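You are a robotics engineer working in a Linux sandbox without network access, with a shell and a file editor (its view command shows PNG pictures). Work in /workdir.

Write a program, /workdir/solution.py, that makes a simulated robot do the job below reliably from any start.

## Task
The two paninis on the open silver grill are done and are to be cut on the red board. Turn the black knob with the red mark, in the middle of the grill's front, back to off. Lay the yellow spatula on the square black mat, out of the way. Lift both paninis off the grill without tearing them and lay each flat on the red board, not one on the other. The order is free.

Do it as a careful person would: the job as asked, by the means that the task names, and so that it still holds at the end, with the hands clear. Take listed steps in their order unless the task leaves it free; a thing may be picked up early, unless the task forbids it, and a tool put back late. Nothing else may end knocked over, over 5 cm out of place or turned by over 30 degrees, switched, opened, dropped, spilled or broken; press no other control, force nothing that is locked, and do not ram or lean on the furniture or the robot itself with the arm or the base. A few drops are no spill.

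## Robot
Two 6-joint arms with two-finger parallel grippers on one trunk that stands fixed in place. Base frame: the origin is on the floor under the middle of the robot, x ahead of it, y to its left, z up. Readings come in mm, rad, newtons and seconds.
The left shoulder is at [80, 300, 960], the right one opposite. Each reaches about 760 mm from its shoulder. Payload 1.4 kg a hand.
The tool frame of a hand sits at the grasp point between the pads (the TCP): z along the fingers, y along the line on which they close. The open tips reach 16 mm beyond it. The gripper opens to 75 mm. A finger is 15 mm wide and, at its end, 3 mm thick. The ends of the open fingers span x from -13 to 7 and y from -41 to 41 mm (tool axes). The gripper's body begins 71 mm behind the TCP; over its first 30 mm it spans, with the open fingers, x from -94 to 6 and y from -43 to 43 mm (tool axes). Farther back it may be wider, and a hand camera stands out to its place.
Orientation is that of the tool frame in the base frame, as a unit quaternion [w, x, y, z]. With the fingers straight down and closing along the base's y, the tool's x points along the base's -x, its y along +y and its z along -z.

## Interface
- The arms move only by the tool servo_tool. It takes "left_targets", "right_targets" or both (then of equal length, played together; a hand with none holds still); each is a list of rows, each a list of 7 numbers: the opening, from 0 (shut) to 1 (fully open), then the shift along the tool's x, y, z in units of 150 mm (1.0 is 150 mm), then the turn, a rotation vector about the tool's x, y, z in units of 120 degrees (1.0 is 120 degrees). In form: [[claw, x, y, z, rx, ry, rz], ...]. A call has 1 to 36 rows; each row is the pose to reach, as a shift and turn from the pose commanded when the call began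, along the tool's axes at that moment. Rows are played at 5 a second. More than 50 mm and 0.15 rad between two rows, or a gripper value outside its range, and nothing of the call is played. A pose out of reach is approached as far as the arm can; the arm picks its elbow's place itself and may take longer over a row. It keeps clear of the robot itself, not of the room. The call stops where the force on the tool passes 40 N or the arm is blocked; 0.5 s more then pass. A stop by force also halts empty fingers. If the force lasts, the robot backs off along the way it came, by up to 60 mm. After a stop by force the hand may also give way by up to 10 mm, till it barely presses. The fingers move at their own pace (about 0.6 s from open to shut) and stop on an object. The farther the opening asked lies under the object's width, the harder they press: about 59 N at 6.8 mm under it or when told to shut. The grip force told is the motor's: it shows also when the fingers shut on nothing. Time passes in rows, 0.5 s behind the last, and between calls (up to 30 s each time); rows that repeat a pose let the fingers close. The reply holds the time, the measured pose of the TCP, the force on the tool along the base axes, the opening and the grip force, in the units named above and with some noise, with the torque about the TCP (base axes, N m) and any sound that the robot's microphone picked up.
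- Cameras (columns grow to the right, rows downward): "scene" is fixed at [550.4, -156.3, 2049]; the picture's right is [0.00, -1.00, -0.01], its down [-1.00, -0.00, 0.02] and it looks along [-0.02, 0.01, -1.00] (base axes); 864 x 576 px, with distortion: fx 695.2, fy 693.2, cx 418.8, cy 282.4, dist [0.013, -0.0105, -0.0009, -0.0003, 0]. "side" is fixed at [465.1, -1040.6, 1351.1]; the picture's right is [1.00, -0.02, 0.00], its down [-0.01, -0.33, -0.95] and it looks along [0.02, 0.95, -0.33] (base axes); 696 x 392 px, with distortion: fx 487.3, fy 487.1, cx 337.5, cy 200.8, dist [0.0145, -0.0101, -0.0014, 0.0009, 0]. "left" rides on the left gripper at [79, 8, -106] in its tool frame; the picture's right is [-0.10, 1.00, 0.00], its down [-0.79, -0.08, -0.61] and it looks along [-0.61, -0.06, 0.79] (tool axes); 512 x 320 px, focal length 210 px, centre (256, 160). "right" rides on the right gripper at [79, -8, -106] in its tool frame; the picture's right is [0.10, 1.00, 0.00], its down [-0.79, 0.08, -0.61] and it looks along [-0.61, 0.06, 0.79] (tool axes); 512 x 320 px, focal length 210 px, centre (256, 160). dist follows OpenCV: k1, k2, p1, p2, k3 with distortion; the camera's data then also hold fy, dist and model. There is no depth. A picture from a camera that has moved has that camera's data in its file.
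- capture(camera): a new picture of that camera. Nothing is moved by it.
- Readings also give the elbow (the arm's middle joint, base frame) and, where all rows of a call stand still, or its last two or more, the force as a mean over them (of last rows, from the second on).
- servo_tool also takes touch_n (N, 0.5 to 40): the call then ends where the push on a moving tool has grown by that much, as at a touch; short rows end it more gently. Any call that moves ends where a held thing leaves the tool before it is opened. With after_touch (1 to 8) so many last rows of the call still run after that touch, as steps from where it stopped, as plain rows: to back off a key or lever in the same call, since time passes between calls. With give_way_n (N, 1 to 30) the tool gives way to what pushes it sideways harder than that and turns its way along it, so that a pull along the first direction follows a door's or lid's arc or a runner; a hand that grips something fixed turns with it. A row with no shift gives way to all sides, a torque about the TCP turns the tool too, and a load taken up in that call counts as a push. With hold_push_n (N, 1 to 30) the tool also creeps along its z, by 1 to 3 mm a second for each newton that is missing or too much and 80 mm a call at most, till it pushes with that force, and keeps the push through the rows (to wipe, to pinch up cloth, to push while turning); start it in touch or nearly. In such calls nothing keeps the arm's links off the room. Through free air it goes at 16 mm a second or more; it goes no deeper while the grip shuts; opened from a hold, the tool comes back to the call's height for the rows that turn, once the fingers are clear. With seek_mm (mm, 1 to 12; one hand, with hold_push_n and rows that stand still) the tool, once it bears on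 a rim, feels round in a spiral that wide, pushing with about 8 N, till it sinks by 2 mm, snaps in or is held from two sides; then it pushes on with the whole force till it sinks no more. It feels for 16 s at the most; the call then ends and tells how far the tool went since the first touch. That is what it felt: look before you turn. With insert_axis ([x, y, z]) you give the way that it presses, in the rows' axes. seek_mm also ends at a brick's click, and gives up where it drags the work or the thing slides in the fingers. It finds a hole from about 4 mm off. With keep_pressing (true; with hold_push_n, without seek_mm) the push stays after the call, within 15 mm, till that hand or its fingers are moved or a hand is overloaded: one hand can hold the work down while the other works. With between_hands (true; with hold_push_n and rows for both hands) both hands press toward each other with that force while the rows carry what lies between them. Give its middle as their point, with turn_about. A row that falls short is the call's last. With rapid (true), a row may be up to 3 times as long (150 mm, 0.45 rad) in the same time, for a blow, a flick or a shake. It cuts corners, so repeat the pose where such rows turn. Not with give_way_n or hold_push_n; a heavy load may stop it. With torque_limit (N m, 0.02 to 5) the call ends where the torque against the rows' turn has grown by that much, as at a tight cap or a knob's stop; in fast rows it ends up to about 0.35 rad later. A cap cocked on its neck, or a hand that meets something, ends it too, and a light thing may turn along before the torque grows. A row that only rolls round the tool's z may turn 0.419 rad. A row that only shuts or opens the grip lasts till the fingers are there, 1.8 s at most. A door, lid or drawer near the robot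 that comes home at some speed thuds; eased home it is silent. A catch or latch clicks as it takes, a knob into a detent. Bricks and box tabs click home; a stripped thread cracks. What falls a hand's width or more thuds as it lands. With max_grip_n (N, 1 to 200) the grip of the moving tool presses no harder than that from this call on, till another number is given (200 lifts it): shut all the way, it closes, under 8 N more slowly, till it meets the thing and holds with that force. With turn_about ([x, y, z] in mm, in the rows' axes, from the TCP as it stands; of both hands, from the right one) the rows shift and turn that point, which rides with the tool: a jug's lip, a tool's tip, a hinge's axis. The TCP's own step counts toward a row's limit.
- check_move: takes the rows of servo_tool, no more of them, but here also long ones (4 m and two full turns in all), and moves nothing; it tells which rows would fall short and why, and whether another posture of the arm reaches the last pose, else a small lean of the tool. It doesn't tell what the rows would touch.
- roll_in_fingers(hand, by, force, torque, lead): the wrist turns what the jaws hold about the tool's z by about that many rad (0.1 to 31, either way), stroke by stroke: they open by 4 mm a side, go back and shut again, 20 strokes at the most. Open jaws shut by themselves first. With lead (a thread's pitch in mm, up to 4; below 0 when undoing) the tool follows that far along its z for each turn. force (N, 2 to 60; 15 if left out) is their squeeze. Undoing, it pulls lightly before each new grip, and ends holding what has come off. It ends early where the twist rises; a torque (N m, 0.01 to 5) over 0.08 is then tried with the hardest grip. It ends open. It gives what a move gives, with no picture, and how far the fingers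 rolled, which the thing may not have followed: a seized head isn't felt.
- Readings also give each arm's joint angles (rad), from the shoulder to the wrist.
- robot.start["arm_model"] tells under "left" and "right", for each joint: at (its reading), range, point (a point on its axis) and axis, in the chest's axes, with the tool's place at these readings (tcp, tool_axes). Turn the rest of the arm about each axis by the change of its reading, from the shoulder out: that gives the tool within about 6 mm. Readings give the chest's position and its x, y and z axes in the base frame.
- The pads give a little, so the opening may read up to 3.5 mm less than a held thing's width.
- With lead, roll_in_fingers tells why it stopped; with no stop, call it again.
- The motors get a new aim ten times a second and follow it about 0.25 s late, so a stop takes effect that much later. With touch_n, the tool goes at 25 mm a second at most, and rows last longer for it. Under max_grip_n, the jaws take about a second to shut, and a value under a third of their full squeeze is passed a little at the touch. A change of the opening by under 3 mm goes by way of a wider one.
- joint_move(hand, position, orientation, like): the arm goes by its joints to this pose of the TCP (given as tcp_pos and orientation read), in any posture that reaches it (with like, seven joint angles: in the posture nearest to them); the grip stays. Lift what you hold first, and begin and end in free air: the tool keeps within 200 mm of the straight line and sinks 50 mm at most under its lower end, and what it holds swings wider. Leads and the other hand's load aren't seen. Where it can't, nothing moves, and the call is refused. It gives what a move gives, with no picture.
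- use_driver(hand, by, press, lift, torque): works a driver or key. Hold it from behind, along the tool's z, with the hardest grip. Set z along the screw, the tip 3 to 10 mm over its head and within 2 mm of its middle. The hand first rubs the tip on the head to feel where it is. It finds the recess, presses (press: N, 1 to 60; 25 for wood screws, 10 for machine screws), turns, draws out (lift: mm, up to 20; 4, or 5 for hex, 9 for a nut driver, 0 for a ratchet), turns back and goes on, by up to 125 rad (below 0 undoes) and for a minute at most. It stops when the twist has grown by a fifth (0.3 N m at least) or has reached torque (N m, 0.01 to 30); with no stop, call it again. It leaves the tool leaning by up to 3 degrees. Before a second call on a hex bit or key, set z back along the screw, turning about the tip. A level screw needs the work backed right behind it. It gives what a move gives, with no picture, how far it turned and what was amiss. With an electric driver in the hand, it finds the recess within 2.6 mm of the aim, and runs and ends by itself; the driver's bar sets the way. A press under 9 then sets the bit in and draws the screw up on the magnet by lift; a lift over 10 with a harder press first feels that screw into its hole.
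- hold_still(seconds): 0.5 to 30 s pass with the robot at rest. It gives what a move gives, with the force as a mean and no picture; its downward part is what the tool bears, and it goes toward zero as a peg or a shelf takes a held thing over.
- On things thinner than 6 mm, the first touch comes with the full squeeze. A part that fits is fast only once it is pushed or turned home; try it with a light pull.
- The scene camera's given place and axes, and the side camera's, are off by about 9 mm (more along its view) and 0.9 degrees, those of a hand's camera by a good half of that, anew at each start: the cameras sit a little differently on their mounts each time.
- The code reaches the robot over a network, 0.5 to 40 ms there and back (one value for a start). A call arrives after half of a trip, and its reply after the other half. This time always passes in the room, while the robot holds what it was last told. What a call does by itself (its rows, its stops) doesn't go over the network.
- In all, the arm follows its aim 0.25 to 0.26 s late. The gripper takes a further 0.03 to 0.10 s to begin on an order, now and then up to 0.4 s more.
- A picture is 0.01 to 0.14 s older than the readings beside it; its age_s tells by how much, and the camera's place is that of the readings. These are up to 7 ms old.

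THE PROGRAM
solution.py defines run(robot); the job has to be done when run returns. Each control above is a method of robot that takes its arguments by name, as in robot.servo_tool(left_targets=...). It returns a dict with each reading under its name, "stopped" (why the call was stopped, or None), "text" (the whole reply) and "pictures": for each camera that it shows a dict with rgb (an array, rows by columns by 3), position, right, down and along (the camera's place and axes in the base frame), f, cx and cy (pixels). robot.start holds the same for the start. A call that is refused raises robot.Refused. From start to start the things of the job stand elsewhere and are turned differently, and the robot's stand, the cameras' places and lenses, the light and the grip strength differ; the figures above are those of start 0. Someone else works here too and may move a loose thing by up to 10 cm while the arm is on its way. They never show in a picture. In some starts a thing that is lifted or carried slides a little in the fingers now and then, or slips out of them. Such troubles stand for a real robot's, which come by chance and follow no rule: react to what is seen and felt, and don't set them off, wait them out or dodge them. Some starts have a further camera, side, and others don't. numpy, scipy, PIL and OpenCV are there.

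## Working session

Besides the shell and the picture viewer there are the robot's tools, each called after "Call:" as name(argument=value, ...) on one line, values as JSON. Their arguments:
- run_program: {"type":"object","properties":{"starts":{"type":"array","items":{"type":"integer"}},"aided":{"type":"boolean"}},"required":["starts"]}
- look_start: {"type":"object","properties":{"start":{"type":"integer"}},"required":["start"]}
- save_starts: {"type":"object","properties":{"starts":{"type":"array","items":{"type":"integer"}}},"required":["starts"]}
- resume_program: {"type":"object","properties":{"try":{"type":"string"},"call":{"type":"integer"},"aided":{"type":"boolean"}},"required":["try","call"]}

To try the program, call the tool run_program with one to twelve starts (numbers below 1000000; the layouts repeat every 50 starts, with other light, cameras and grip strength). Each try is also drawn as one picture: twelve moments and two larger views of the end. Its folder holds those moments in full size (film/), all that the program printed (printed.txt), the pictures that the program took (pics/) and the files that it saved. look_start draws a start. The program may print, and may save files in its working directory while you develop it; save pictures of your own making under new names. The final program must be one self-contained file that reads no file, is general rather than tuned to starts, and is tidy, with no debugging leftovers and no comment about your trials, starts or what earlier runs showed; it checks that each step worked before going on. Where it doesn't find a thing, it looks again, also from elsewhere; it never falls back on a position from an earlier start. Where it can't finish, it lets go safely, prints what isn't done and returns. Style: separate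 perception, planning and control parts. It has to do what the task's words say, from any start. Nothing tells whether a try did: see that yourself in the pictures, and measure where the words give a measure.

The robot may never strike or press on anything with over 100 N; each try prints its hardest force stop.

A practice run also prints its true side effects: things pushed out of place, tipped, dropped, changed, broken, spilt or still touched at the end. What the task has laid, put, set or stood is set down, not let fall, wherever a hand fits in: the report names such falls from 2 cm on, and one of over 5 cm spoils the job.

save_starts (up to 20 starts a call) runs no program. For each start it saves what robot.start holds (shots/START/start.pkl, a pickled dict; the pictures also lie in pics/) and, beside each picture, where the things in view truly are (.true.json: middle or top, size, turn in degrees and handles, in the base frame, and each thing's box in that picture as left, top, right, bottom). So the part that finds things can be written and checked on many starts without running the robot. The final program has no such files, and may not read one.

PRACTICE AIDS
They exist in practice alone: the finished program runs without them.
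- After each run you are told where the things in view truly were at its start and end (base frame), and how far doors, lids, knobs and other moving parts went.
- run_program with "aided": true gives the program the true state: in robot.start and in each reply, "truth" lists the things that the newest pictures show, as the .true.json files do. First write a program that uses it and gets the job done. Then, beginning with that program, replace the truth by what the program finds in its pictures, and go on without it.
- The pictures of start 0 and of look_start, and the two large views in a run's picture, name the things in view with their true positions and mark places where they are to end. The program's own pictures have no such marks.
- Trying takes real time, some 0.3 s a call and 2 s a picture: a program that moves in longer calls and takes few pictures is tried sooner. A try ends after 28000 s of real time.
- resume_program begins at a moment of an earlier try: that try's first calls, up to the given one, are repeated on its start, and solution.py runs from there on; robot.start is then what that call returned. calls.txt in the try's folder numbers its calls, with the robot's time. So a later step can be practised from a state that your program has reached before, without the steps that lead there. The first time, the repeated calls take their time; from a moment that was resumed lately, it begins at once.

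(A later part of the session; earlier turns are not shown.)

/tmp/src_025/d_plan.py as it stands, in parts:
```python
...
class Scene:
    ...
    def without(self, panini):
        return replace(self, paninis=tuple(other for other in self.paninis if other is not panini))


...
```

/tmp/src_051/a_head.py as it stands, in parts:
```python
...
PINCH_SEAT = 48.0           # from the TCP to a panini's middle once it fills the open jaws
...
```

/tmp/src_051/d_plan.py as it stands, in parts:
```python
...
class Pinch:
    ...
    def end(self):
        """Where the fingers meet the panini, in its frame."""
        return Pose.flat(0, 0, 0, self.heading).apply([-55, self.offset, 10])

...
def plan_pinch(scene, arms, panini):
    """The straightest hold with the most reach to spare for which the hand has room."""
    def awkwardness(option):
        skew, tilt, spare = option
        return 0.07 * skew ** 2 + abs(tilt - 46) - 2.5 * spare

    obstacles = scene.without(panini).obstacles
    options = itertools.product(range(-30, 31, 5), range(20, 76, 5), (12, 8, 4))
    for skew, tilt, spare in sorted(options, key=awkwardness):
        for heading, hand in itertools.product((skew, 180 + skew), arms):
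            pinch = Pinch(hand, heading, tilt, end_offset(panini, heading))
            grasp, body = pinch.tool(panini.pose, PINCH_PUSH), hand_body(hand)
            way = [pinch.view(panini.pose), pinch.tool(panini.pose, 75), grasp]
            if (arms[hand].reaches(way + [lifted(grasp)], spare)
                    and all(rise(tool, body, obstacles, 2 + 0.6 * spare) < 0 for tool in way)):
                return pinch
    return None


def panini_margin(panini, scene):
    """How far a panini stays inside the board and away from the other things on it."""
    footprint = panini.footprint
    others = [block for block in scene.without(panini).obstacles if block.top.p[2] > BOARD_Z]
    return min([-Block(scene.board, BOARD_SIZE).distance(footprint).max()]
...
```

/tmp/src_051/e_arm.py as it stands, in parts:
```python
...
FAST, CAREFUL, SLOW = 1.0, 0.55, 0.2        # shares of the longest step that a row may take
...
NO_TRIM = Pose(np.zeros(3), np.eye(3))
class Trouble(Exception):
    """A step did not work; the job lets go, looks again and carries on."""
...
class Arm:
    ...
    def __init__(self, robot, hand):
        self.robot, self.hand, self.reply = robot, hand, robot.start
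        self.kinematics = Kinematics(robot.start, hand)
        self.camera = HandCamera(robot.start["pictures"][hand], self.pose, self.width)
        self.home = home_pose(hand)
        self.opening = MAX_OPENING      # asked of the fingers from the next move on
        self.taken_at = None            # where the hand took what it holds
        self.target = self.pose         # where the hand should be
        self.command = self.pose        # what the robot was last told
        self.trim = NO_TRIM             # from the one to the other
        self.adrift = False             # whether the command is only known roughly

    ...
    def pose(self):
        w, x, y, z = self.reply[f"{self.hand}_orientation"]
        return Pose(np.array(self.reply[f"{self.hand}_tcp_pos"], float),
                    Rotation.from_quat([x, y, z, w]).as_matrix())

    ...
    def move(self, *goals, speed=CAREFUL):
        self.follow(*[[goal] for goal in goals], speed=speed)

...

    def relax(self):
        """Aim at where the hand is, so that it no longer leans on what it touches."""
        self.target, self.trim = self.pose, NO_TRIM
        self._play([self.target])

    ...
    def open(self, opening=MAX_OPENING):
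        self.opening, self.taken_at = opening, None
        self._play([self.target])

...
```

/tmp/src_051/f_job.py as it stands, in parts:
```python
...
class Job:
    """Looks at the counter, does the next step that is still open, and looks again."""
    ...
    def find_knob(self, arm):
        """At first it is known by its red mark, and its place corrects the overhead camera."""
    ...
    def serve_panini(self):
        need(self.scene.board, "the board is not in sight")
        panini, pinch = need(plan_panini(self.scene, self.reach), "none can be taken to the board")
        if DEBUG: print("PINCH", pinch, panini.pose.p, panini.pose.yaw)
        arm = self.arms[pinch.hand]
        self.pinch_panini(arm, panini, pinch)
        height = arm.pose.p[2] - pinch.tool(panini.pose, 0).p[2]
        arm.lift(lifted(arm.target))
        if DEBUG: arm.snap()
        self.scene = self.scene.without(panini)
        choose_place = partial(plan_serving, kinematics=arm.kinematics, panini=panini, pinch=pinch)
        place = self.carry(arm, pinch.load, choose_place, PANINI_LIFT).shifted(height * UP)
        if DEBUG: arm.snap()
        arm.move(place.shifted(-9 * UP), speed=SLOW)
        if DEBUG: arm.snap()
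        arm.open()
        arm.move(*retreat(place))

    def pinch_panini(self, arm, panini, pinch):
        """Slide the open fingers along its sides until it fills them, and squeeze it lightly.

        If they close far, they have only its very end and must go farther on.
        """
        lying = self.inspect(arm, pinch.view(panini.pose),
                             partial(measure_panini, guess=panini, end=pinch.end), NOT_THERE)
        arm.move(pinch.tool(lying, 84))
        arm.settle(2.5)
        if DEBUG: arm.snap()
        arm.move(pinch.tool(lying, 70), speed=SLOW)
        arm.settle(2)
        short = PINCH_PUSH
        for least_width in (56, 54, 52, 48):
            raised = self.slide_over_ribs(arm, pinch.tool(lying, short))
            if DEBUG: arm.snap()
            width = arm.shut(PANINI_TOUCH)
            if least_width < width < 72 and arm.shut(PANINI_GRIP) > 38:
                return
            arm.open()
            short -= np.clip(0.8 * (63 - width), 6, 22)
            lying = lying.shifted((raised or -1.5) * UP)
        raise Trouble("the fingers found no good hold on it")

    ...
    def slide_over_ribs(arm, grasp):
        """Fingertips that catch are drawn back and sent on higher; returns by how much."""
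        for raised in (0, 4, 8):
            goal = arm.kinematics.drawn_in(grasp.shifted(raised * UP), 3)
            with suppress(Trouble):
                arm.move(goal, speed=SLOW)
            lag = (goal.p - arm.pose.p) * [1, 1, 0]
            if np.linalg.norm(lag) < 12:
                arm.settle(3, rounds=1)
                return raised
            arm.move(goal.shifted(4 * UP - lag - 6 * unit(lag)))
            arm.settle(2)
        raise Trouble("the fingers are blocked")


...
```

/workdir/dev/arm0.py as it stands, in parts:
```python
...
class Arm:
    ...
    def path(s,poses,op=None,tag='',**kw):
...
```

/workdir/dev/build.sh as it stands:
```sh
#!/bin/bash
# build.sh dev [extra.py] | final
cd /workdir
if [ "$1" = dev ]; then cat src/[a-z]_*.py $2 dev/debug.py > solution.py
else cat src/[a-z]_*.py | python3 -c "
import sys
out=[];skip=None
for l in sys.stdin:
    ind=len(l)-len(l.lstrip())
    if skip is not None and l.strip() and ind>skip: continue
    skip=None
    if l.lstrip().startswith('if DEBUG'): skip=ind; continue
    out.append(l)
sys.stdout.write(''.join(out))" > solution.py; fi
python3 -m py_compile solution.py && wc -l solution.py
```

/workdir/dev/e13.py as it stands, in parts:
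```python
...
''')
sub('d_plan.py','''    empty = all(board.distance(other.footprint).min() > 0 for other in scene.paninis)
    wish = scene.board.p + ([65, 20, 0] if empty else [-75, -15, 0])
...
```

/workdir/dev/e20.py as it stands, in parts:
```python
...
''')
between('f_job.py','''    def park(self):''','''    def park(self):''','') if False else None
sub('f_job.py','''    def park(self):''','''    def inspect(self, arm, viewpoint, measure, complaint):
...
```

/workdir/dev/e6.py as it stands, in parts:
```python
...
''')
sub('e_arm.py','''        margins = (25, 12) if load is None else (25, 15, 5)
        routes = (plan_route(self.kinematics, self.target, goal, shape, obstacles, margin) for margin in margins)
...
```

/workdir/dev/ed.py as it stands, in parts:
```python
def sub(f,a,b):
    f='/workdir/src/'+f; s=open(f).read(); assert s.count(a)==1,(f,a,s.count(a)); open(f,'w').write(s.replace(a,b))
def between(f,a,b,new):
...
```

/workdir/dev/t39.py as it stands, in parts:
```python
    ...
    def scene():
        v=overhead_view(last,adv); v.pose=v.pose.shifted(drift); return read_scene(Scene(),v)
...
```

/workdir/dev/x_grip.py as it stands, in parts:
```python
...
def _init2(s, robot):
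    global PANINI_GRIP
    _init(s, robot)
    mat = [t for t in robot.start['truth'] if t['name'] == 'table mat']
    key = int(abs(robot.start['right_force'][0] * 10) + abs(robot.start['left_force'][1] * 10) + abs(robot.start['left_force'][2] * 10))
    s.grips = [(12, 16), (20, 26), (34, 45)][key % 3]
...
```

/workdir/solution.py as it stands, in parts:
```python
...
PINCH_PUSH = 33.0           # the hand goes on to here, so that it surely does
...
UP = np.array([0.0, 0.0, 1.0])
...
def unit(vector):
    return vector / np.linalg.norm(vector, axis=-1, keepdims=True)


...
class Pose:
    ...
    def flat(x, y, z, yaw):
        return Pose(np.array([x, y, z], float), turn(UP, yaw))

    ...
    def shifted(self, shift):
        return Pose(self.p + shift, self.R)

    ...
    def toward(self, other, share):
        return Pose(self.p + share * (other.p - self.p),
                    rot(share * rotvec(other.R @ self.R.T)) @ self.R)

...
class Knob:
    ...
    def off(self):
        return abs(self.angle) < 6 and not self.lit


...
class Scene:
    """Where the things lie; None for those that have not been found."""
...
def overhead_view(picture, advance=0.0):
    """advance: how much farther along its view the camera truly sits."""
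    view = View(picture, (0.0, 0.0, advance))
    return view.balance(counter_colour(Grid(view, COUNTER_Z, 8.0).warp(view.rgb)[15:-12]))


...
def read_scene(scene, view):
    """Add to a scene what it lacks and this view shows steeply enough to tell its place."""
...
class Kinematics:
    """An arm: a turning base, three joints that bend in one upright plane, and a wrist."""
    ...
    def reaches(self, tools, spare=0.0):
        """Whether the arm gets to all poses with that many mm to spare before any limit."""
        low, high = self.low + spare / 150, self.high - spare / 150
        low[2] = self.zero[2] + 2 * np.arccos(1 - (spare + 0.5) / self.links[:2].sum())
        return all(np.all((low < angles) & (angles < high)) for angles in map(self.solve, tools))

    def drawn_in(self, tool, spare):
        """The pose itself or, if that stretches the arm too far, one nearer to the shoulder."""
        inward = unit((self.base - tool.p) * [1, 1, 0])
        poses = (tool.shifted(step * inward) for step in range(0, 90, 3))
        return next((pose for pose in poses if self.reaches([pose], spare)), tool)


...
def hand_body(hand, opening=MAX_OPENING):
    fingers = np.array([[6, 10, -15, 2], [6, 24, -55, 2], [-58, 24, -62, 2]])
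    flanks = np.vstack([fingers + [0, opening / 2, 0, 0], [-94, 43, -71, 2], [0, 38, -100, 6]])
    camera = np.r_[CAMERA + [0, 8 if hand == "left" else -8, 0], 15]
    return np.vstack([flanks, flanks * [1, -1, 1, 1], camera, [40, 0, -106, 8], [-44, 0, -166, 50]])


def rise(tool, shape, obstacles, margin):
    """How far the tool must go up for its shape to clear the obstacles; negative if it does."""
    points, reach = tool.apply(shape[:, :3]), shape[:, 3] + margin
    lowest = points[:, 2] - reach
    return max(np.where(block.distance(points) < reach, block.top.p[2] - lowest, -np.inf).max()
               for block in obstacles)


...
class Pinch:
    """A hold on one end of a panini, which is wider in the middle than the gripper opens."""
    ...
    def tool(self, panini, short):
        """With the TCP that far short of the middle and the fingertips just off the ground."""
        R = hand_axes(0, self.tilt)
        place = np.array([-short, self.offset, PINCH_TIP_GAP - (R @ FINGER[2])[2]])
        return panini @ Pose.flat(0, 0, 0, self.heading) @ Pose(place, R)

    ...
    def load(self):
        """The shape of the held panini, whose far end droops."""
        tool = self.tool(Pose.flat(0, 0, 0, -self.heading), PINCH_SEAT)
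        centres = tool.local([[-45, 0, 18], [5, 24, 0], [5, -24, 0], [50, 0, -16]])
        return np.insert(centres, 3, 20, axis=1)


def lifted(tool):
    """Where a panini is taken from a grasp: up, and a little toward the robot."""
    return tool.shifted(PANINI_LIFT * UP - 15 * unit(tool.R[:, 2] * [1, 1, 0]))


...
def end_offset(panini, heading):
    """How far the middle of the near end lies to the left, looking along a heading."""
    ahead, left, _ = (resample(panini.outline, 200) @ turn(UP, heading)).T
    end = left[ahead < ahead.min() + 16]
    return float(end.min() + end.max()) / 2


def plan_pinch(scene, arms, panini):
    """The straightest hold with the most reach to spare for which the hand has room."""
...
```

```bash
cd /workdir/dev; cat > /tmp/ed1.py <<'EOF'
from ed import *
sub('e_arm.py','''    def relax(self):
''','''    def ease(self):
        """Drop that part of the trim which only served to break the joints loose."""
        self.trim = NO_TRIM.toward(self.trim, 6 / max(np.linalg.norm(self.trim.p), 6))

    def relax(self):
''')
sub('f_job.py','''            goal = arm.kinematics.drawn_in(grasp.shifted(raised * UP), 3)
            with suppress(Trouble):
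                arm.move(goal, speed=SLOW)
            lag = (goal.p - arm.pose.p) * [1, 1, 0]
            if np.linalg.norm(lag) < 12:
''','''            goal = arm.kinematics.drawn_in(grasp.shifted(raised * UP), 3)
            arm.ease()
            with suppress(Trouble):
                arm.move(goal, speed=SLOW)
            lag = (goal.p - arm.pose.p) * [1, 1, 0]
            if np.linalg.norm(lag) < 12 or lag @ goal.R[:, 2] < 0:
''')
sub('f_job.py','''            arm.open()
            short -= np.clip(0.8 * (63 - width), 6, 22)
''','''            if width < 40:
                break
            arm.open()
            short -= max(0.8 * (63 - width), 6)
''')
sub('f_job.py','''        If they close far, they have only its very end and must go farther on.
''','''        If they close far, they have only its end and must go farther on.  If they close
        farther still, it has got away, and the job looks again rather than push it off.
''')
EOF
PYTHONPATH=. python3 /tmp/ed1.py; cd ..; dev/build.sh dev; cat > dev/t48.py <<'EOF'
import sys,pickle; sys.path.insert(0,'/workdir')
import solution as S
from solution import *
S.DEBUG=False
from multiprocessing import Pool
st=pickle.load(open('/workdir/runs/053_start524/start.pkl','rb'))
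arms={h:Kinematics(st,h) for h in ('right','left')}
sc=read_scene(Scene(),overhead_view(st['pictures']['scene']))
p=min(sc.paninis,key=lambda p:p.pose.p[1]); print(p.pose.p,p.pose.yaw)
def f(a):
    dy,push,yaw=a
    q=replace(p,pose=Pose.flat(616+push,-590+dy-0.35*push,1004,yaw))
    s=replace(sc,paninis=(q,),plate=Pose.flat(641,-520+dy,1004,0),spatula=None)
    r=plan_pinch(s,arms,q)
    return r and (r.heading,r.tilt)
A=[(dy,push,yaw) for dy in (-50,0,50) for yaw in (-55,-45) for push in range(0,101,10)]
with Pool(8) as P: R=P.map(f,A)
for i in range(0,len(A),11): print(A[i][0],A[i][2],R[i:i+11])
EOF
python3 dev/t48.py; nproc
```

```text
1666 solution.py
[ 619.  -576.6 1004. ] -55.997042906149716
-50 -55 [(10, 60), (15, 60), (25, 60), (30, 60), None, None, None, None, None, None, None]
-50 -45 [(10, 55), (5, 60), (10, 60), (20, 60), None, None, None, None, None, None, None]
0 -55 [(10, 55), (15, 55), (25, 55), (30, 55), None, None, None, None, None, None, None]
0 -45 [(0, 55), (5, 55), (15, 55), (20, 55), (30, 60), None, None, None, None, None, None]
50 -55 [(10, 55), (15, 50), (20, 50), (30, 55), None, None, None, None, None, None, None]
50 -45 [(0, 50), (5, 55), (15, 55), (20, 55), (30, 55), None, None, None, None, None, None]
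2
```

```bash
cd /workdir; cat > dev/t49.py <<'EOF'
import sys,pickle; sys.path.insert(0,'/workdir')
import solution as S
from solution import *
S.DEBUG=False
st=pickle.load(open('/workdir/runs/053_start524/start.pkl','rb'))
arms={h:Kinematics(st,h) for h in ('right','left')}; K=arms['right']
sc=read_scene(Scene(),overhead_view(st['pictures']['scene']))
p=min(sc.paninis,key=lambda p:p.pose.p[1])
def slack(tool):
    inward=unit((K.base-tool.p)*[1,1,0])
    for s in range(60,-80,-2):
        if K.reaches([tool.shifted(-s*inward)],0): return s
for dy in (-50,0):
  for push in (0,50,80):
    q=replace(p,pose=Pose.flat(616+push,-590+dy-0.35*push,1004,-50))
    s=replace(sc,paninis=(),plate=Pose.flat(641,-520+dy,1004,0),spatula=None)
    print('dy',dy,'push',push)
    for skew in (0,15,30):
        row=[]
        for tilt in (45,50,55,60,65,70,80):
            pin=Pinch('right',skew,tilt,end_offset(q,skew)); g=pin.tool(q.pose,PINCH_PUSH)
            row.append(f"{tilt}:{slack(g)},{slack(lifted(g))},c{-rise(g,hand_body('right'),s.obstacles,0):.0f}")
        print('  ',skew,' '.join(row))
EOF
python3 dev/t49.py
```

```text
dy -50 push 0
   0 45:-30,-50,c25 50:-6,-24,c23 55:18,2,c21 60:40,26,c8 65:60,50,c-4 70:60,60,c-36 80:60,60,c-60
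   15 45:-20,-40,c25 50:4,-12,c23 55:28,14,c21 60:52,40,c19 65:60,60,c16 70:60,60,c-16 80:60,60,c-40
   30 45:-20,-40,c25 50:4,-12,c23 55:28,14,c21 60:50,38,c19 65:60,60,c16 70:60,60,c14 80:60,60,c9
dy -50 push 50
   0 45:None,None,c25 50:-58,-78,c13 55:-36,-52,c1 60:-12,-28,c-12 65:8,-4,c-24 70:26,18,c-36 80:58,54,c-60
   15 45:-72,None,c25 50:-48,-64,c13 55:-24,-38,c1 60:0,-14,c-12 65:20,10,c-24 70:40,32,c-36 80:60,60,c-60
   30 45:-72,None,c25 50:-46,-64,c13 55:-22,-38,c1 60:0,-14,c-12 65:20,10,c-24 70:40,32,c-36 80:60,60,c-60
dy -50 push 80
   0 45:None,None,c25 50:None,None,c13 55:-66,None,c1 60:-44,-60,c-12 65:-24,-36,c-24 70:-4,-14,c-36 80:26,22,c-60
   15 45:None,None,c25 50:-78,None,c13 55:-54,-70,c1 60:-32,-44,c-12 65:-12,-20,c-24 70:8,0,c-36 80:40,38,c-60
   30 45:None,None,c25 50:-78,None,c13 55:-54,-70,c1 60:-32,-44,c-12 65:-10,-20,c-24 70:8,2,c-36 80:40,38,c-60
dy 0 push 0
   0 45:-10,-32,c25 50:14,-6,c23 55:36,20,c21 60:58,44,c8 65:60,60,c-4 70:60,60,c-36 80:60,60,c-60
   15 45:2,-16,c25 50:28,10,c23 55:52,36,c21 60:60,60,c19 65:60,60,c16 70:60,60,c-16 80:60,60,c-40
   30 45:6,-14,c25 50:30,14,c23 55:54,40,c21 60:60,60,c19 65:60,60,c16 70:60,60,c14 80:60,60,c9
dy 0 push 50
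   0 45:-64,None,c25 50:-40,-60,c13 55:-16,-34,c1 60:6,-10,c-12 65:26,14,c-24 70:44,34,c-36 80:60,60,c-60
   15 45:-50,-70,c25 50:-26,-42,c13 55:-2,-16,c1 60:20,8,c-12 65:42,32,c-24 70:60,54,c-36 80:60,60,c-60
   30 45:-46,-66,c25 50:-22,-38,c13 55:2,-12,c1 60:24,12,c-12 65:46,36,c-24 70:60,58,c-36 80:60,60,c-60
dy 0 push 80
   0 45:None,None,c25 50:-72,None,c13 55:-48,-66,c1 60:-26,-42,c-12 65:-6,-18,c-24 70:12,2,c-36 80:44,40,c-60
   15 45:None,None,c25 50:-58,-74,c13 55:-34,-48,c1 60:-10,-24,c-12 65:10,0,c-24 70:30,22,c-36 80:60,58,c-60
   30 45:-78,None,c25 50:-54,-70,c13 55:-30,-44,c1 60:-6,-18,c-12 65:14,4,c-24 70:34,26,c-36 80:60,60,c-60
```

```bash
cd /workdir/dev; cat > /tmp/ed2.py <<'EOF'
from ed import *
sub('d_plan.py','''    """The straightest hold with the most reach to spare for which the hand has room."""
    def awkwardness(option):
        skew, tilt, spare = option
        return 0.07 * skew ** 2 + abs(tilt - 46) - 2.5 * spare

    obstacles = scene.without(panini).obstacles
    options = itertools.product(range(-30, 31, 5), range(20, 76, 5), (12, 8, 4))
    for skew, tilt, spare in sorted(options, key=awkwardness):
        for heading, hand in itertools.product((skew, 180 + skew), arms):
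            pinch = Pinch(hand, heading, tilt, end_offset(panini, heading))
            grasp, body = pinch.tool(panini.pose, PINCH_PUSH), hand_body(hand)
            way = [pinch.view(panini.pose), pinch.tool(panini.pose, 75), grasp]
            if (arms[hand].reaches(way + [lifted(grasp)], spare)
                    and all(rise(tool, body, obstacles, 2 + 0.6 * spare) < 0 for tool in way)):
                return pinch
    return None
''','''    """The straightest hold with the most reach to spare for which the hand has room.

    As a last resort, it is enough if the stretched arm just gets the fingers round the end.
    """
    def awkwardness(option):
        skew, tilt, spare = option
        return spare == 0, 0.07 * skew ** 2 + abs(tilt - 46) - 2.5 * spare

    obstacles = scene.without(panini).obstacles
    options = [*itertools.product(range(-30, 31, 5), range(20, 76, 5), (12, 8, 4)),
               *itertools.product(range(-30, 31, 5), range(50, 66, 2), (0,))]
    for skew, tilt, spare in sorted(options, key=awkwardness):
        for heading, hand in itertools.product((skew, 180 + skew), arms):
            pinch = Pinch(hand, heading, tilt, end_offset(panini, heading))
            view, grasp = pinch.view(panini.pose), pinch.tool(panini.pose, PINCH_PUSH)
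            way, body = [view, pinch.tool(panini.pose, 75), grasp], hand_body(hand)
            needed = way + [lifted(grasp)] if spare else [pinch.tool(panini.pose, PINCH_SEAT - 5)]
            if (arms[hand].reaches(needed, spare)
                    and all(rise(tool, body, obstacles, 2 + 0.6 * spare) < 0 for tool in way)):
                return pinch
    return None
''')
EOF
PYTHONPATH=. python3 /tmp/ed2.py; cd ..; dev/build.sh dev; python3 dev/t48.py
```

```text
1671 solution.py
[ 619.  -576.6 1004. ] -55.997042906149716
-50 -55 [(10, 60), (15, 60), (25, 60), (30, 60), None, None, None, None, None, None, None]
-50 -45 [(10, 55), (5, 60), (10, 60), (20, 60), (25, 56), None, None, None, None, None, None]
0 -55 [(10, 55), (15, 55), (25, 55), (30, 55), (10, 54), (20, 54), None, None, None, None, None]
0 -45 [(0, 55), (5, 55), (15, 55), (20, 55), (30, 60), (5, 54), None, None, None, None, None]
50 -55 [(10, 55), (15, 50), (20, 50), (30, 55), (5, 52), (5, 54), (15, 54), (20, 54), None, None, None]
50 -45 [(0, 50), (5, 55), (15, 55), (20, 55), (30, 55), (0, 52), (0, 54), (10, 54), None, None, None]
```

```bash
cd /workdir; cat dev/x_roll.py | head -30; cat > dev/x_push.py <<'EOF'


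# ---- development probe: the right panini is first shoved back and let go ----
_slide = Job.slide_over_ribs
_done = []
def _shove(arm, grasp):
    if grasp.p[1] < arm.job_y and not _done:
        _done.append(1)
        extra = 15 + (int(abs(arm.robot.start['right_force'][0]) * 100 + abs(arm.robot.start['left_force'][1]) * 10) % 4) * 6
        print("SHOVE", extra)
        arm.ease()
        arm.move(arm.kinematics.drawn_in(grasp.shifted(extra * unit(grasp.R[:, 2] * [1, 1, 0])), 2), speed=SLOW)
        raise Trouble("shoved")
    return _slide(arm, grasp)
Job.slide_over_ribs = staticmethod(_shove)
def _switch_off(self):
    arm = self.arms['right']; arm.job_y = self.scene.plate.p[1] + 30; self.arms['left'].job_y = -9e9
    knob = self.find_knob(arm); self.knob = replace(knob, angle=0, lit=False)
Job.switch_off = _switch_off
EOF
dev/build.sh dev dev/x_push.py
```

```text
# ---- development probe: lose the spatula once, rolled, somewhere on the way; no other steps ----
_carry = Job.carry
_lost = []
def _lossy(self, arm, load, choose_place, lift):
    if _lost:
        return _carry(self, arm, load, choose_place, lift)
    _lost.append(1)
    rng = np.random.default_rng(int(abs(self.robot.start['pictures']['scene']['position'][0]) * 10))
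    place = choose_place(self.scene).shifted(lift * UP)
    route = plan_route(arm.kinematics, arm.target, place, np.vstack([hand_body(arm.hand), load]), self.scene.obstacles, 25, 5)
    body = np.vstack([hand_body(arm.hand), load])
    own = arm.target.inverse() @ Pose(arm.target.p, turn(UP, 90))
    for _ in range(4000):
        p = np.array([rng.uniform(470, 560), rng.uniform(-130, 30), rng.uniform(1010, 1050)])
        S = Pose(p, turn(UP, rng.uniform(0, 360)) @ turn([0, 1, 0], rng.choice([-1, 1]) * rng.uniform(25, 40)) @ turn([1, 0, 0], rng.uniform(130, 230)))
        goal = S @ own.inverse()
        if arm.kinematics.reaches([goal], 10) and rise(goal, body, self.scene.obstacles, 5) < 0 and plan_route(arm.kinematics, arm.target, goal, body, self.scene.obstacles, 5, 5): break
    else: print('PROBE none'); goal = arm.target.shifted(50 * UP)
    print('PROBE share', goal.p, goal.R[:, 2])
    arm.travel(goal, self.scene.obstacles, load)
    arm.open()
    arm._play([arm.target] * 5)
    raise Trouble('PROBE drop')
Job.carry = _lossy
def _only_look(self):
    arm = self.arms['right']; self.find_knob(arm); self.knob = replace(self.knob, angle=0, lit=False)
Job.switch_off = _only_look
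Job.ATTEMPTS = dict(Job.ATTEMPTS, panini=0)
1690 solution.py
```

Call:
run_program(starts=[524,238,527,515,534,532], aided=true)

```text
start 524: the program ran to its end; ended at 153 s after 105 calls; force stops 0; side effects: none; picture: runs/057_start524/film.png
truly, at the start (base frame, mm): function dial middle [512.0, -518.0, 957.0], turned to 80.5 degrees (shut 0.0, open 80.0); high heat spatula middle [550.0, -181.0, 936.0], turned -90.0 degrees; table mat top [482.0, 249.0, 916.0], turned 12.0 degrees; panini middle [620.0, -457.0, 1024.0]; board top [550.0, -180.0, 921.0], turned 0.0 degrees; panini middle [616.0, -590.0, 1024.0]; table mat middle [482.0, 249.0, 913.0], turned 12.0 degrees; heat dial middle [512.0, -590.0, 956.0], turned to 216.0 degrees (shut 0.0, open 216.0); dinner plate middle [550.0, 600.0, 922.0], turned -90.0 degrees; top right drawer unit drawer middle [542.0, -590.0, 778.0], slid to 0.0 (shut 0.0, open 475.0); panini grill middle [650.0, -520.0, 974.0], turned -90.0 degrees; left cabinet drawer middle [542.0, 555.0, 778.0], slid to 0.0 (shut 0.0, open 475.0); plastic board middle [550.0, -180.0, 915.0], turned 0.0 degrees
truly, at the end (base frame, mm): function dial middle [512.0, -518.0, 957.0], turned to 80.5 degrees (shut 0.0, open 80.0); high heat spatula middle [488.0, 255.0, 932.0], turned -31.0 degrees; table mat top [487.0, 255.0, 916.0], turned 12.0 degrees; panini middle [606.0, -159.0, 941.0]; board top [550.0, -180.0, 921.0], turned 0.0 degrees; panini middle [474.0, -184.0, 941.0]; heat dial middle [512.0, -590.0, 956.0], turned to 216.0 degrees (shut 0.0, open 216.0); dinner plate middle [550.0, 600.0, 922.0], turned -90.0 degrees; table mat middle [487.0, 255.0, 913.0], turned 12.0 degrees; left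 cabinet drawer middle [542.0, 555.0, 778.0], slid to 0.0 (shut 0.0, open 475.0); panini grill middle [650.0, -520.0, 974.0], turned -90.0 degrees; top right drawer unit drawer middle [542.0, -590.0, 778.0], slid to 0.0 (shut 0.0, open 475.0)
truly, parts that move: function dial turns from 0 (shut) to 80 (open) degrees: 80.5 at the start, 80.5 to 80.5 on the way, 80.5 at the end; heat dial turns from 0 (shut) to 216 (open) degrees: 216 at the start, 216 to 216 on the way, 216 at the end; top right drawer unit drawer slides from 0 (shut) to 475 (open) mm: 0 at the start, 0 to 0 on the way, 0 at the end; left cabinet drawer slides from 0 (shut) to 475 (open) mm: 0 at the start, 0 to 0 on the way, 0 at the end; second right drawer unit drawer slides from 0 (shut) to 475 (open) mm: 0 at the start, 0 to 0 on the way, 0 at the end; upper grill plate turns from 0 (shut) to 21 (open) degrees: 2.6 at the start, 2.5 to 2.6 on the way, 2.5 at the end; middle cabinet drawer slides from 0 (shut) to 475 (open) mm: 0 at the start, 0 to 0 on the way, 0 at the end; microwave timer dial turns from 0 (shut) to 300 (open) degrees: 0 at the start, 0 to 0 on the way, 0 at the end

start 238: the program ran to its end; ended at 160 s after 105 calls; force stops 0; side effects: none; picture: runs/057_start238/film.png
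truly, at the start (base frame, mm): function dial middle [512.0, -518.0, 957.0], turned to 80.5 degrees (shut 0.0, open 80.0); high heat spatula middle [550.0, -181.0, 936.0], turned -90.0 degrees; table mat top [525.0, 159.0, 916.0], turned -4.0 degrees; panini middle [620.0, -457.0, 1024.0]; board top [550.0, -180.0, 921.0], turned 0.0 degrees; panini middle [616.0, -590.0, 1024.0]; table mat middle [525.0, 159.0, 913.0], turned -4.0 degrees; heat dial middle [512.0, -590.0, 956.0], turned to 216.0 degrees (shut 0.0, open 216.0); dinner plate middle [550.0, 600.0, 922.0], turned -90.0 degrees; top right drawer unit drawer middle [542.0, -590.0, 778.0], slid to 0.0 (shut 0.0, open 475.0); panini grill middle [650.0, -520.0, 974.0], turned -90.0 degrees; left cabinet drawer middle [542.0, 555.0, 778.0], slid to 0.0 (shut 0.0, open 475.0); plastic board middle [550.0, -180.0, 915.0], turned 0.0 degrees
truly, at the end (base frame, mm): function dial middle [512.0, -518.0, 957.0], turned to 80.5 degrees (shut 0.0, open 80.0); high heat spatula middle [498.0, 138.0, 935.0], turned -144.0 degrees; table mat top [525.0, 159.0, 916.0], turned -4.0 degrees; panini middle [609.0, -168.0, 941.0]; board top [550.0, -180.0, 921.0], turned 0.0 degrees; panini middle [471.0, -199.0, 941.0]; heat dial middle [512.0, -590.0, 956.0], turned to 216.0 degrees (shut 0.0, open 216.0); dinner plate middle [550.0, 600.0, 922.0], turned -90.0 degrees; panini grill middle [650.0, -520.0, 974.0], turned -90.0 degrees; left cabinet drawer middle [542.0, 555.0, 778.0], slid to 0.0 (shut 0.0, open 475.0); top right drawer unit drawer middle [542.0, -590.0, 778.0], slid to 0.0 (shut 0.0, open 475.0); plastic board middle [550.0, -180.0, 915.0], turned 0.0 degrees
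truly, parts that move: function dial turns from 0 (shut) to 80 (open) degrees: 80.5 at the start, 80.5 to 80.5 on the way, 80.5 at the end; heat dial turns from 0 (shut) to 216 (open) degrees: 216 at the start, 216 to 216 on the way, 216 at the end; top right drawer unit drawer slides from 0 (shut) to 475 (open) mm: 0 at the start, 0 to 0 on the way, 0 at the end; left cabinet drawer slides from 0 (shut) to 475 (open) mm: 0 at the start, 0 to 0 on the way, 0 at the end; second right drawer unit drawer slides from 0 (shut) to 475 (open) mm: 0 at the start, 0 to 0 on the way, 0 at the end; upper grill plate turns from 0 (shut) to 21 (open) degrees: 2.6 at the start, 2.6 to 2.6 on the way, 2.6 at the end; middle cabinet drawer slides from 0 (shut) to 475 (open) mm: 0 at the start, 0 to 0 on the way, 0 at the end; kettle switch turns from 0 (shut) to 14 (open) degrees: 0 at the start, 0 to 0 on the way, 0 at the end

start 527: the program ran to its end; ended at 149 s after 103 calls; force stops 0; side effects: none; picture: runs/057_start527/film.png
truly, at the start (base frame, mm): function dial middle [512.0, -568.0, 957.0], turned to 80.5 degrees (shut 0.0, open 80.0); high heat spatula middle [550.0, -231.0, 936.0], turned -90.0 degrees; table mat top [527.0, 217.0, 916.0], turned 89.0 degrees; panini middle [620.0, -507.0, 1024.0]; board top [550.0, -230.0, 921.0], turned 0.0 degrees; panini middle [616.0, -640.0, 1024.0]; table mat middle [527.0, 217.0, 913.0], turned 89.0 degrees; heat dial middle [512.0, -640.0, 956.0], turned to 216.0 degrees (shut 0.0, open 216.0); dinner plate middle [550.0, 550.0, 922.0], turned -90.0 degrees; left cabinet drawer middle [542.0, 505.0, 778.0], slid to 0.0 (shut 0.0, open 475.0); plastic board middle [550.0, -230.0, 915.0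], turned 0.0 degrees; panini grill middle [650.0, -570.0, 974.0], turned -90.0 degrees; top right drawer unit drawer middle [542.0, -640.0, 778.0], slid to 0.0 (shut 0.0, open 475.0)
truly, at the end (base frame, mm): function dial middle [512.0, -568.0, 957.0], turned to 80.5 degrees (shut 0.0, open 80.0); high heat spatula middle [526.0, 208.0, 932.0], turned -51.0 degrees; table mat top [527.0, 217.0, 916.0], turned 89.0 degrees; panini middle [604.0, -227.0, 941.0]; board top [550.0, -230.0, 921.0], turned 0.0 degrees; panini middle [445.0, -269.0, 941.0]; heat dial middle [512.0, -640.0, 956.0], turned to 216.0 degrees (shut 0.0, open 216.0); dinner plate middle [550.0, 550.0, 922.0], turned -90.0 degrees; panini grill middle [650.0, -570.0, 974.0], turned -90.0 degrees; table mat middle [527.0, 217.0, 913.0], turned 89.0 degrees; plastic board middle [550.0, -230.0, 915.0], turned 0.0 degrees; top right drawer unit drawer middle [542.0, -640.0, 778.0], slid to 0.0 (shut 0.0, open 475.0); drip drawer middle [660.0, -682.0, 929.0], slid to 0.0 (shut 0.0, open 95.0)
truly, parts that move: function dial turns from 0 (shut) to 80 (open) degrees: 80.5 at the start, 80.5 to 80.5 on the way, 80.5 at the end; heat dial turns from 0 (shut) to 216 (open) degrees: 216 at the start, 216 to 216 on the way, 216 at the end; left cabinet drawer slides from 0 (shut) to 475 (open) mm: 0 at the start, 0 to 0 on the way, 0 at the end; top right drawer unit drawer slides from 0 (shut) to 475 (open) mm: 0 at the start, 0 to 0 on the way, 0 at the end; drip drawer slides from 0 (shut) to 95 (open) mm: 0 at the start, 0 to 0 on the way, 0 at the end; second right drawer unit drawer slides from 0 (shut) to 475 (open) mm: 0 at the start, 0 to 0 on the way, 0 at the end; upper grill plate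 turns from 0 (shut) to 21 (open) degrees: 2.6 at the start, 2.5 to 2.6 on the way, 2.5 at the end; middle cabinet drawer slides from 0 (shut) to 475 (open) mm: 0 at the start, 0 to 0 on the way, 0 at the end

start 515: the program ran to its end; ended at 152 s after 104 calls; force stops 0; side effects: none; picture: runs/057_start515/film.png
truly, at the start (base frame, mm): function dial middle [512.0, -468.0, 957.0], turned to 80.5 degrees (shut 0.0, open 80.0); high heat spatula middle [550.0, -131.0, 936.0], turned -90.0 degrees; table mat top [535.0, 272.0, 916.0], turned 68.0 degrees; panini middle [620.0, -407.0, 1024.0]; board top [550.0, -130.0, 921.0], turned 0.0 degrees; panini middle [616.0, -540.0, 1024.0]; table mat middle [535.0, 272.0, 913.0], turned 68.0 degrees; heat dial middle [512.0, -540.0, 956.0], turned to 216.0 degrees (shut 0.0, open 216.0); top right drawer unit drawer middle [542.0, -540.0, 778.0], slid to 0.0 (shut 0.0, open 475.0); panini grill middle [650.0, -470.0, 974.0], turned -90.0 degrees; middle cabinet drawer middle [542.0, 35.0, 778.0], slid to 0.0 (shut 0.0, open 475.0); dinner plate middle [550.0, 650.0, 922.0], turned -90.0 degrees
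truly, at the end (base frame, mm): function dial middle [512.0, -468.0, 957.0], turned to 80.5 degrees (shut 0.0, open 80.0); high heat spatula middle [532.0, 256.0, 932.0], turned -69.0 degrees; table mat top [535.0, 272.0, 916.0], turned 68.0 degrees; panini middle [603.0, -124.0, 941.0]; board top [550.0, -130.0, 921.0], turned 0.0 degrees; panini middle [457.0, -167.0, 941.0]; heat dial middle [512.0, -540.0, 956.0], turned to 216.0 degrees (shut 0.0, open 216.0); dinner plate middle [550.0, 650.0, 922.0], turned -90.0 degrees; table mat middle [535.0, 272.0, 913.0], turned 68.0 degrees; panini grill middle [650.0, -470.0, 974.0], turned -90.0 degrees; top right drawer unit drawer middle [542.0, -540.0, 778.0], slid to 0.0 (shut 0.0, open 475.0); drip drawer middle [660.0, -582.0, 929.0], slid to 0.0 (shut 0.0, open 95.0)
truly, parts that move: function dial turns from 0 (shut) to 80 (open) degrees: 80.5 at the start, 80.5 to 80.5 on the way, 80.5 at the end; heat dial turns from 0 (shut) to 216 (open) degrees: 216 at the start, 216 to 216 on the way, 216 at the end; top right drawer unit drawer slides from 0 (shut) to 475 (open) mm: 0 at the start, 0 to 0 on the way, 0 at the end; middle cabinet drawer slides from 0 (shut) to 475 (open) mm: 0 at the start, 0 to 0 on the way, 0 at the end; drip drawer slides from 0 (shut) to 95 (open) mm: 0 at the start, 0 to 0 on the way, 0 at the end; second right drawer unit drawer slides from 0 (shut) to 475 (open) mm: 0 at the start, 0 to 0 on the way, 0 at the end; upper grill plate turns from 0 (shut) to 21 (open) degrees: 2.6 at the start, 2.6 to 2.6 on the way, 2.6 at the end; left cabinet drawer slides from 0 (shut) to 475 (open) mm: 0 at the start, 0 to 0 on the way, 0 at the end

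start 534: the program ran to its end; ended at 158 s after 110 calls; force stops 0; side effects: none; picture: runs/057_start534/film.png
truly, at the start (base frame, mm): function dial middle [512.0, -518.0, 957.0], turned to 80.5 degrees (shut 0.0, open 80.0); high heat spatula middle [550.0, -181.0, 936.0], turned -90.0 degrees; table mat top [569.0, 152.0, 916.0], turned 174.0 degrees; panini middle [620.0, -457.0, 1024.0]; board top [550.0, -180.0, 921.0], turned 0.0 degrees; panini middle [616.0, -590.0, 1024.0]; heat dial middle [512.0, -590.0, 956.0], turned to 216.0 degrees (shut 0.0, open 216.0); table mat middle [569.0, 152.0, 913.0], turned 174.0 degrees; dinner plate middle [550.0, 600.0, 922.0], turned -90.0 degrees; top right drawer unit drawer middle [542.0, -590.0, 778.0], slid to 0.0 (shut 0.0, open 475.0); panini grill middle [650.0, -520.0, 974.0], turned -90.0 degrees; left cabinet drawer middle [542.0, 555.0, 778.0], slid to 0.0 (shut 0.0, open 475.0); plastic board middle [550.0, -180.0, 915.0], turned 0.0 degrees
truly, at the end (base frame, mm): function dial middle [512.0, -518.0, 957.0], turned to 80.5 degrees (shut 0.0, open 80.0); high heat spatula middle [574.0, 157.0, 932.0], turned -52.0 degrees; table mat top [569.0, 151.0, 916.0], turned 174.0 degrees; panini middle [608.0, -147.0, 941.0]; board top [550.0, -180.0, 921.0], turned 0.0 degrees; panini middle [479.0, -182.0, 941.0]; heat dial middle [512.0, -590.0, 956.0], turned to 216.0 degrees (shut 0.0, open 216.0); dinner plate middle [550.0, 600.0, 922.0], turned -90.0 degrees; panini grill middle [650.0, -520.0, 974.0], turned -90.0 degrees; top right drawer unit drawer middle [542.0, -590.0, 778.0], slid to 0.0 (shut 0.0, open 475.0); drip drawer middle [660.0, -632.0, 929.0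], slid to 0.0 (shut 0.0, open 95.0)
truly, parts that move: function dial turns from 0 (shut) to 80 (open) degrees: 80.5 at the start, 80.5 to 80.5 on the way, 80.5 at the end; heat dial turns from 0 (shut) to 216 (open) degrees: 216 at the start, 216 to 216 on the way, 216 at the end; top right drawer unit drawer slides from 0 (shut) to 475 (open) mm: 0 at the start, 0 to 0 on the way, 0 at the end; left cabinet drawer slides from 0 (shut) to 475 (open) mm: 0 at the start, 0 to 0 on the way, 0 at the end; drip drawer slides from 0 (shut) to 95 (open) mm: 0 at the start, 0 to 0 on the way, 0 at the end; second right drawer unit drawer slides from 0 (shut) to 475 (open) mm: 0 at the start, 0 to 0 on the way, 0 at the end; upper grill plate turns from 0 (shut) to 21 (open) degrees: 2.6 at the start, 1.6 to 2.6 on the way, 1.6 at the end; middle cabinet drawer slides from 0 (shut) to 475 (open) mm: 0 at the start, 0 to 0 on the way, 0 at the end

start 532: the program ran to its end; ended at 129 s after 91 calls; force stops 0; side effects: none; picture: runs/057_start532/film.png
truly, at the start (base frame, mm): function dial middle [512.0, -568.0, 957.0], turned to 80.5 degrees (shut 0.0, open 80.0); high heat spatula middle [550.0, -231.0, 936.0], turned -90.0 degrees; table mat top [457.0, 126.0, 916.0], turned -110.0 degrees; panini middle [620.0, -507.0, 1024.0]; board top [550.0, -230.0, 921.0], turned 0.0 degrees; panini middle [616.0, -640.0, 1024.0]; table mat middle [457.0, 126.0, 913.0], turned -110.0 degrees; heat dial middle [512.0, -640.0, 956.0], turned to 216.0 degrees (shut 0.0, open 216.0); dinner plate middle [550.0, 550.0, 922.0], turned -90.0 degrees; plastic board middle [550.0, -230.0, 915.0], turned 0.0 degrees; left cabinet drawer middle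 [542.0, 505.0, 778.0], slid to 0.0 (shut 0.0, open 475.0); panini grill middle [650.0, -570.0, 974.0], turned -90.0 degrees; top right drawer unit drawer middle [542.0, -640.0, 778.0], slid to 0.0 (shut 0.0, open 475.0)
truly, at the end (base frame, mm): function dial middle [512.0, -568.0, 957.0], turned to 80.5 degrees (shut 0.0, open 80.0); high heat spatula middle [464.0, 101.0, 932.0], turned -58.0 degrees; table mat top [457.0, 126.0, 916.0], turned -110.0 degrees; panini middle [603.0, -222.0, 941.0]; board top [550.0, -230.0, 921.0], turned 0.0 degrees; panini middle [450.0, -267.0, 941.0]; heat dial middle [512.0, -640.0, 956.0], turned to 216.0 degrees (shut 0.0, open 216.0); dinner plate middle [550.0, 550.0, 922.0], turned -90.0 degrees; left cabinet drawer middle [542.0, 505.0, 778.0], slid to 0.0 (shut 0.0, open 475.0); panini grill middle [650.0, -570.0, 974.0], turned -90.0 degrees; plastic board middle [550.0, -230.0, 915.0], turned 0.0 degrees; top right drawer unit drawer middle [542.0, -640.0, 778.0], slid to 0.0 (shut 0.0, open 475.0); table mat middle [457.0, 126.0, 913.0], turned -110.0 degrees
truly, parts that move: function dial turns from 0 (shut) to 80 (open) degrees: 80.5 at the start, 80.5 to 80.5 on the way, 80.5 at the end; heat dial turns from 0 (shut) to 216 (open) degrees: 216 at the start, 216 to 216 on the way, 216 at the end; left cabinet drawer slides from 0 (shut) to 475 (open) mm: 0 at the start, 0 to 0 on the way, 0 at the end; top right drawer unit drawer slides from 0 (shut) to 475 (open) mm: 0 at the start, 0 to 0 on the way, 0 at the end; second right drawer unit drawer slides from 0 (shut) to 475 (open) mm: 0 at the start, 0 to 0 on the way, 0 at the end; upper grill plate turns from 0 (shut) to 21 (open) degrees: 2.6 at the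 start, 2.4 to 2.6 on the way, 2.4 at the end; middle cabinet drawer slides from 0 (shut) to 475 (open) mm: 0 at the start, 0 to 0 on the way, 0 at the end; grill lid turns from 0 (shut) to 90 (open) degrees: 90 at the start, 90 to 90 on the way, 90 at the end
```

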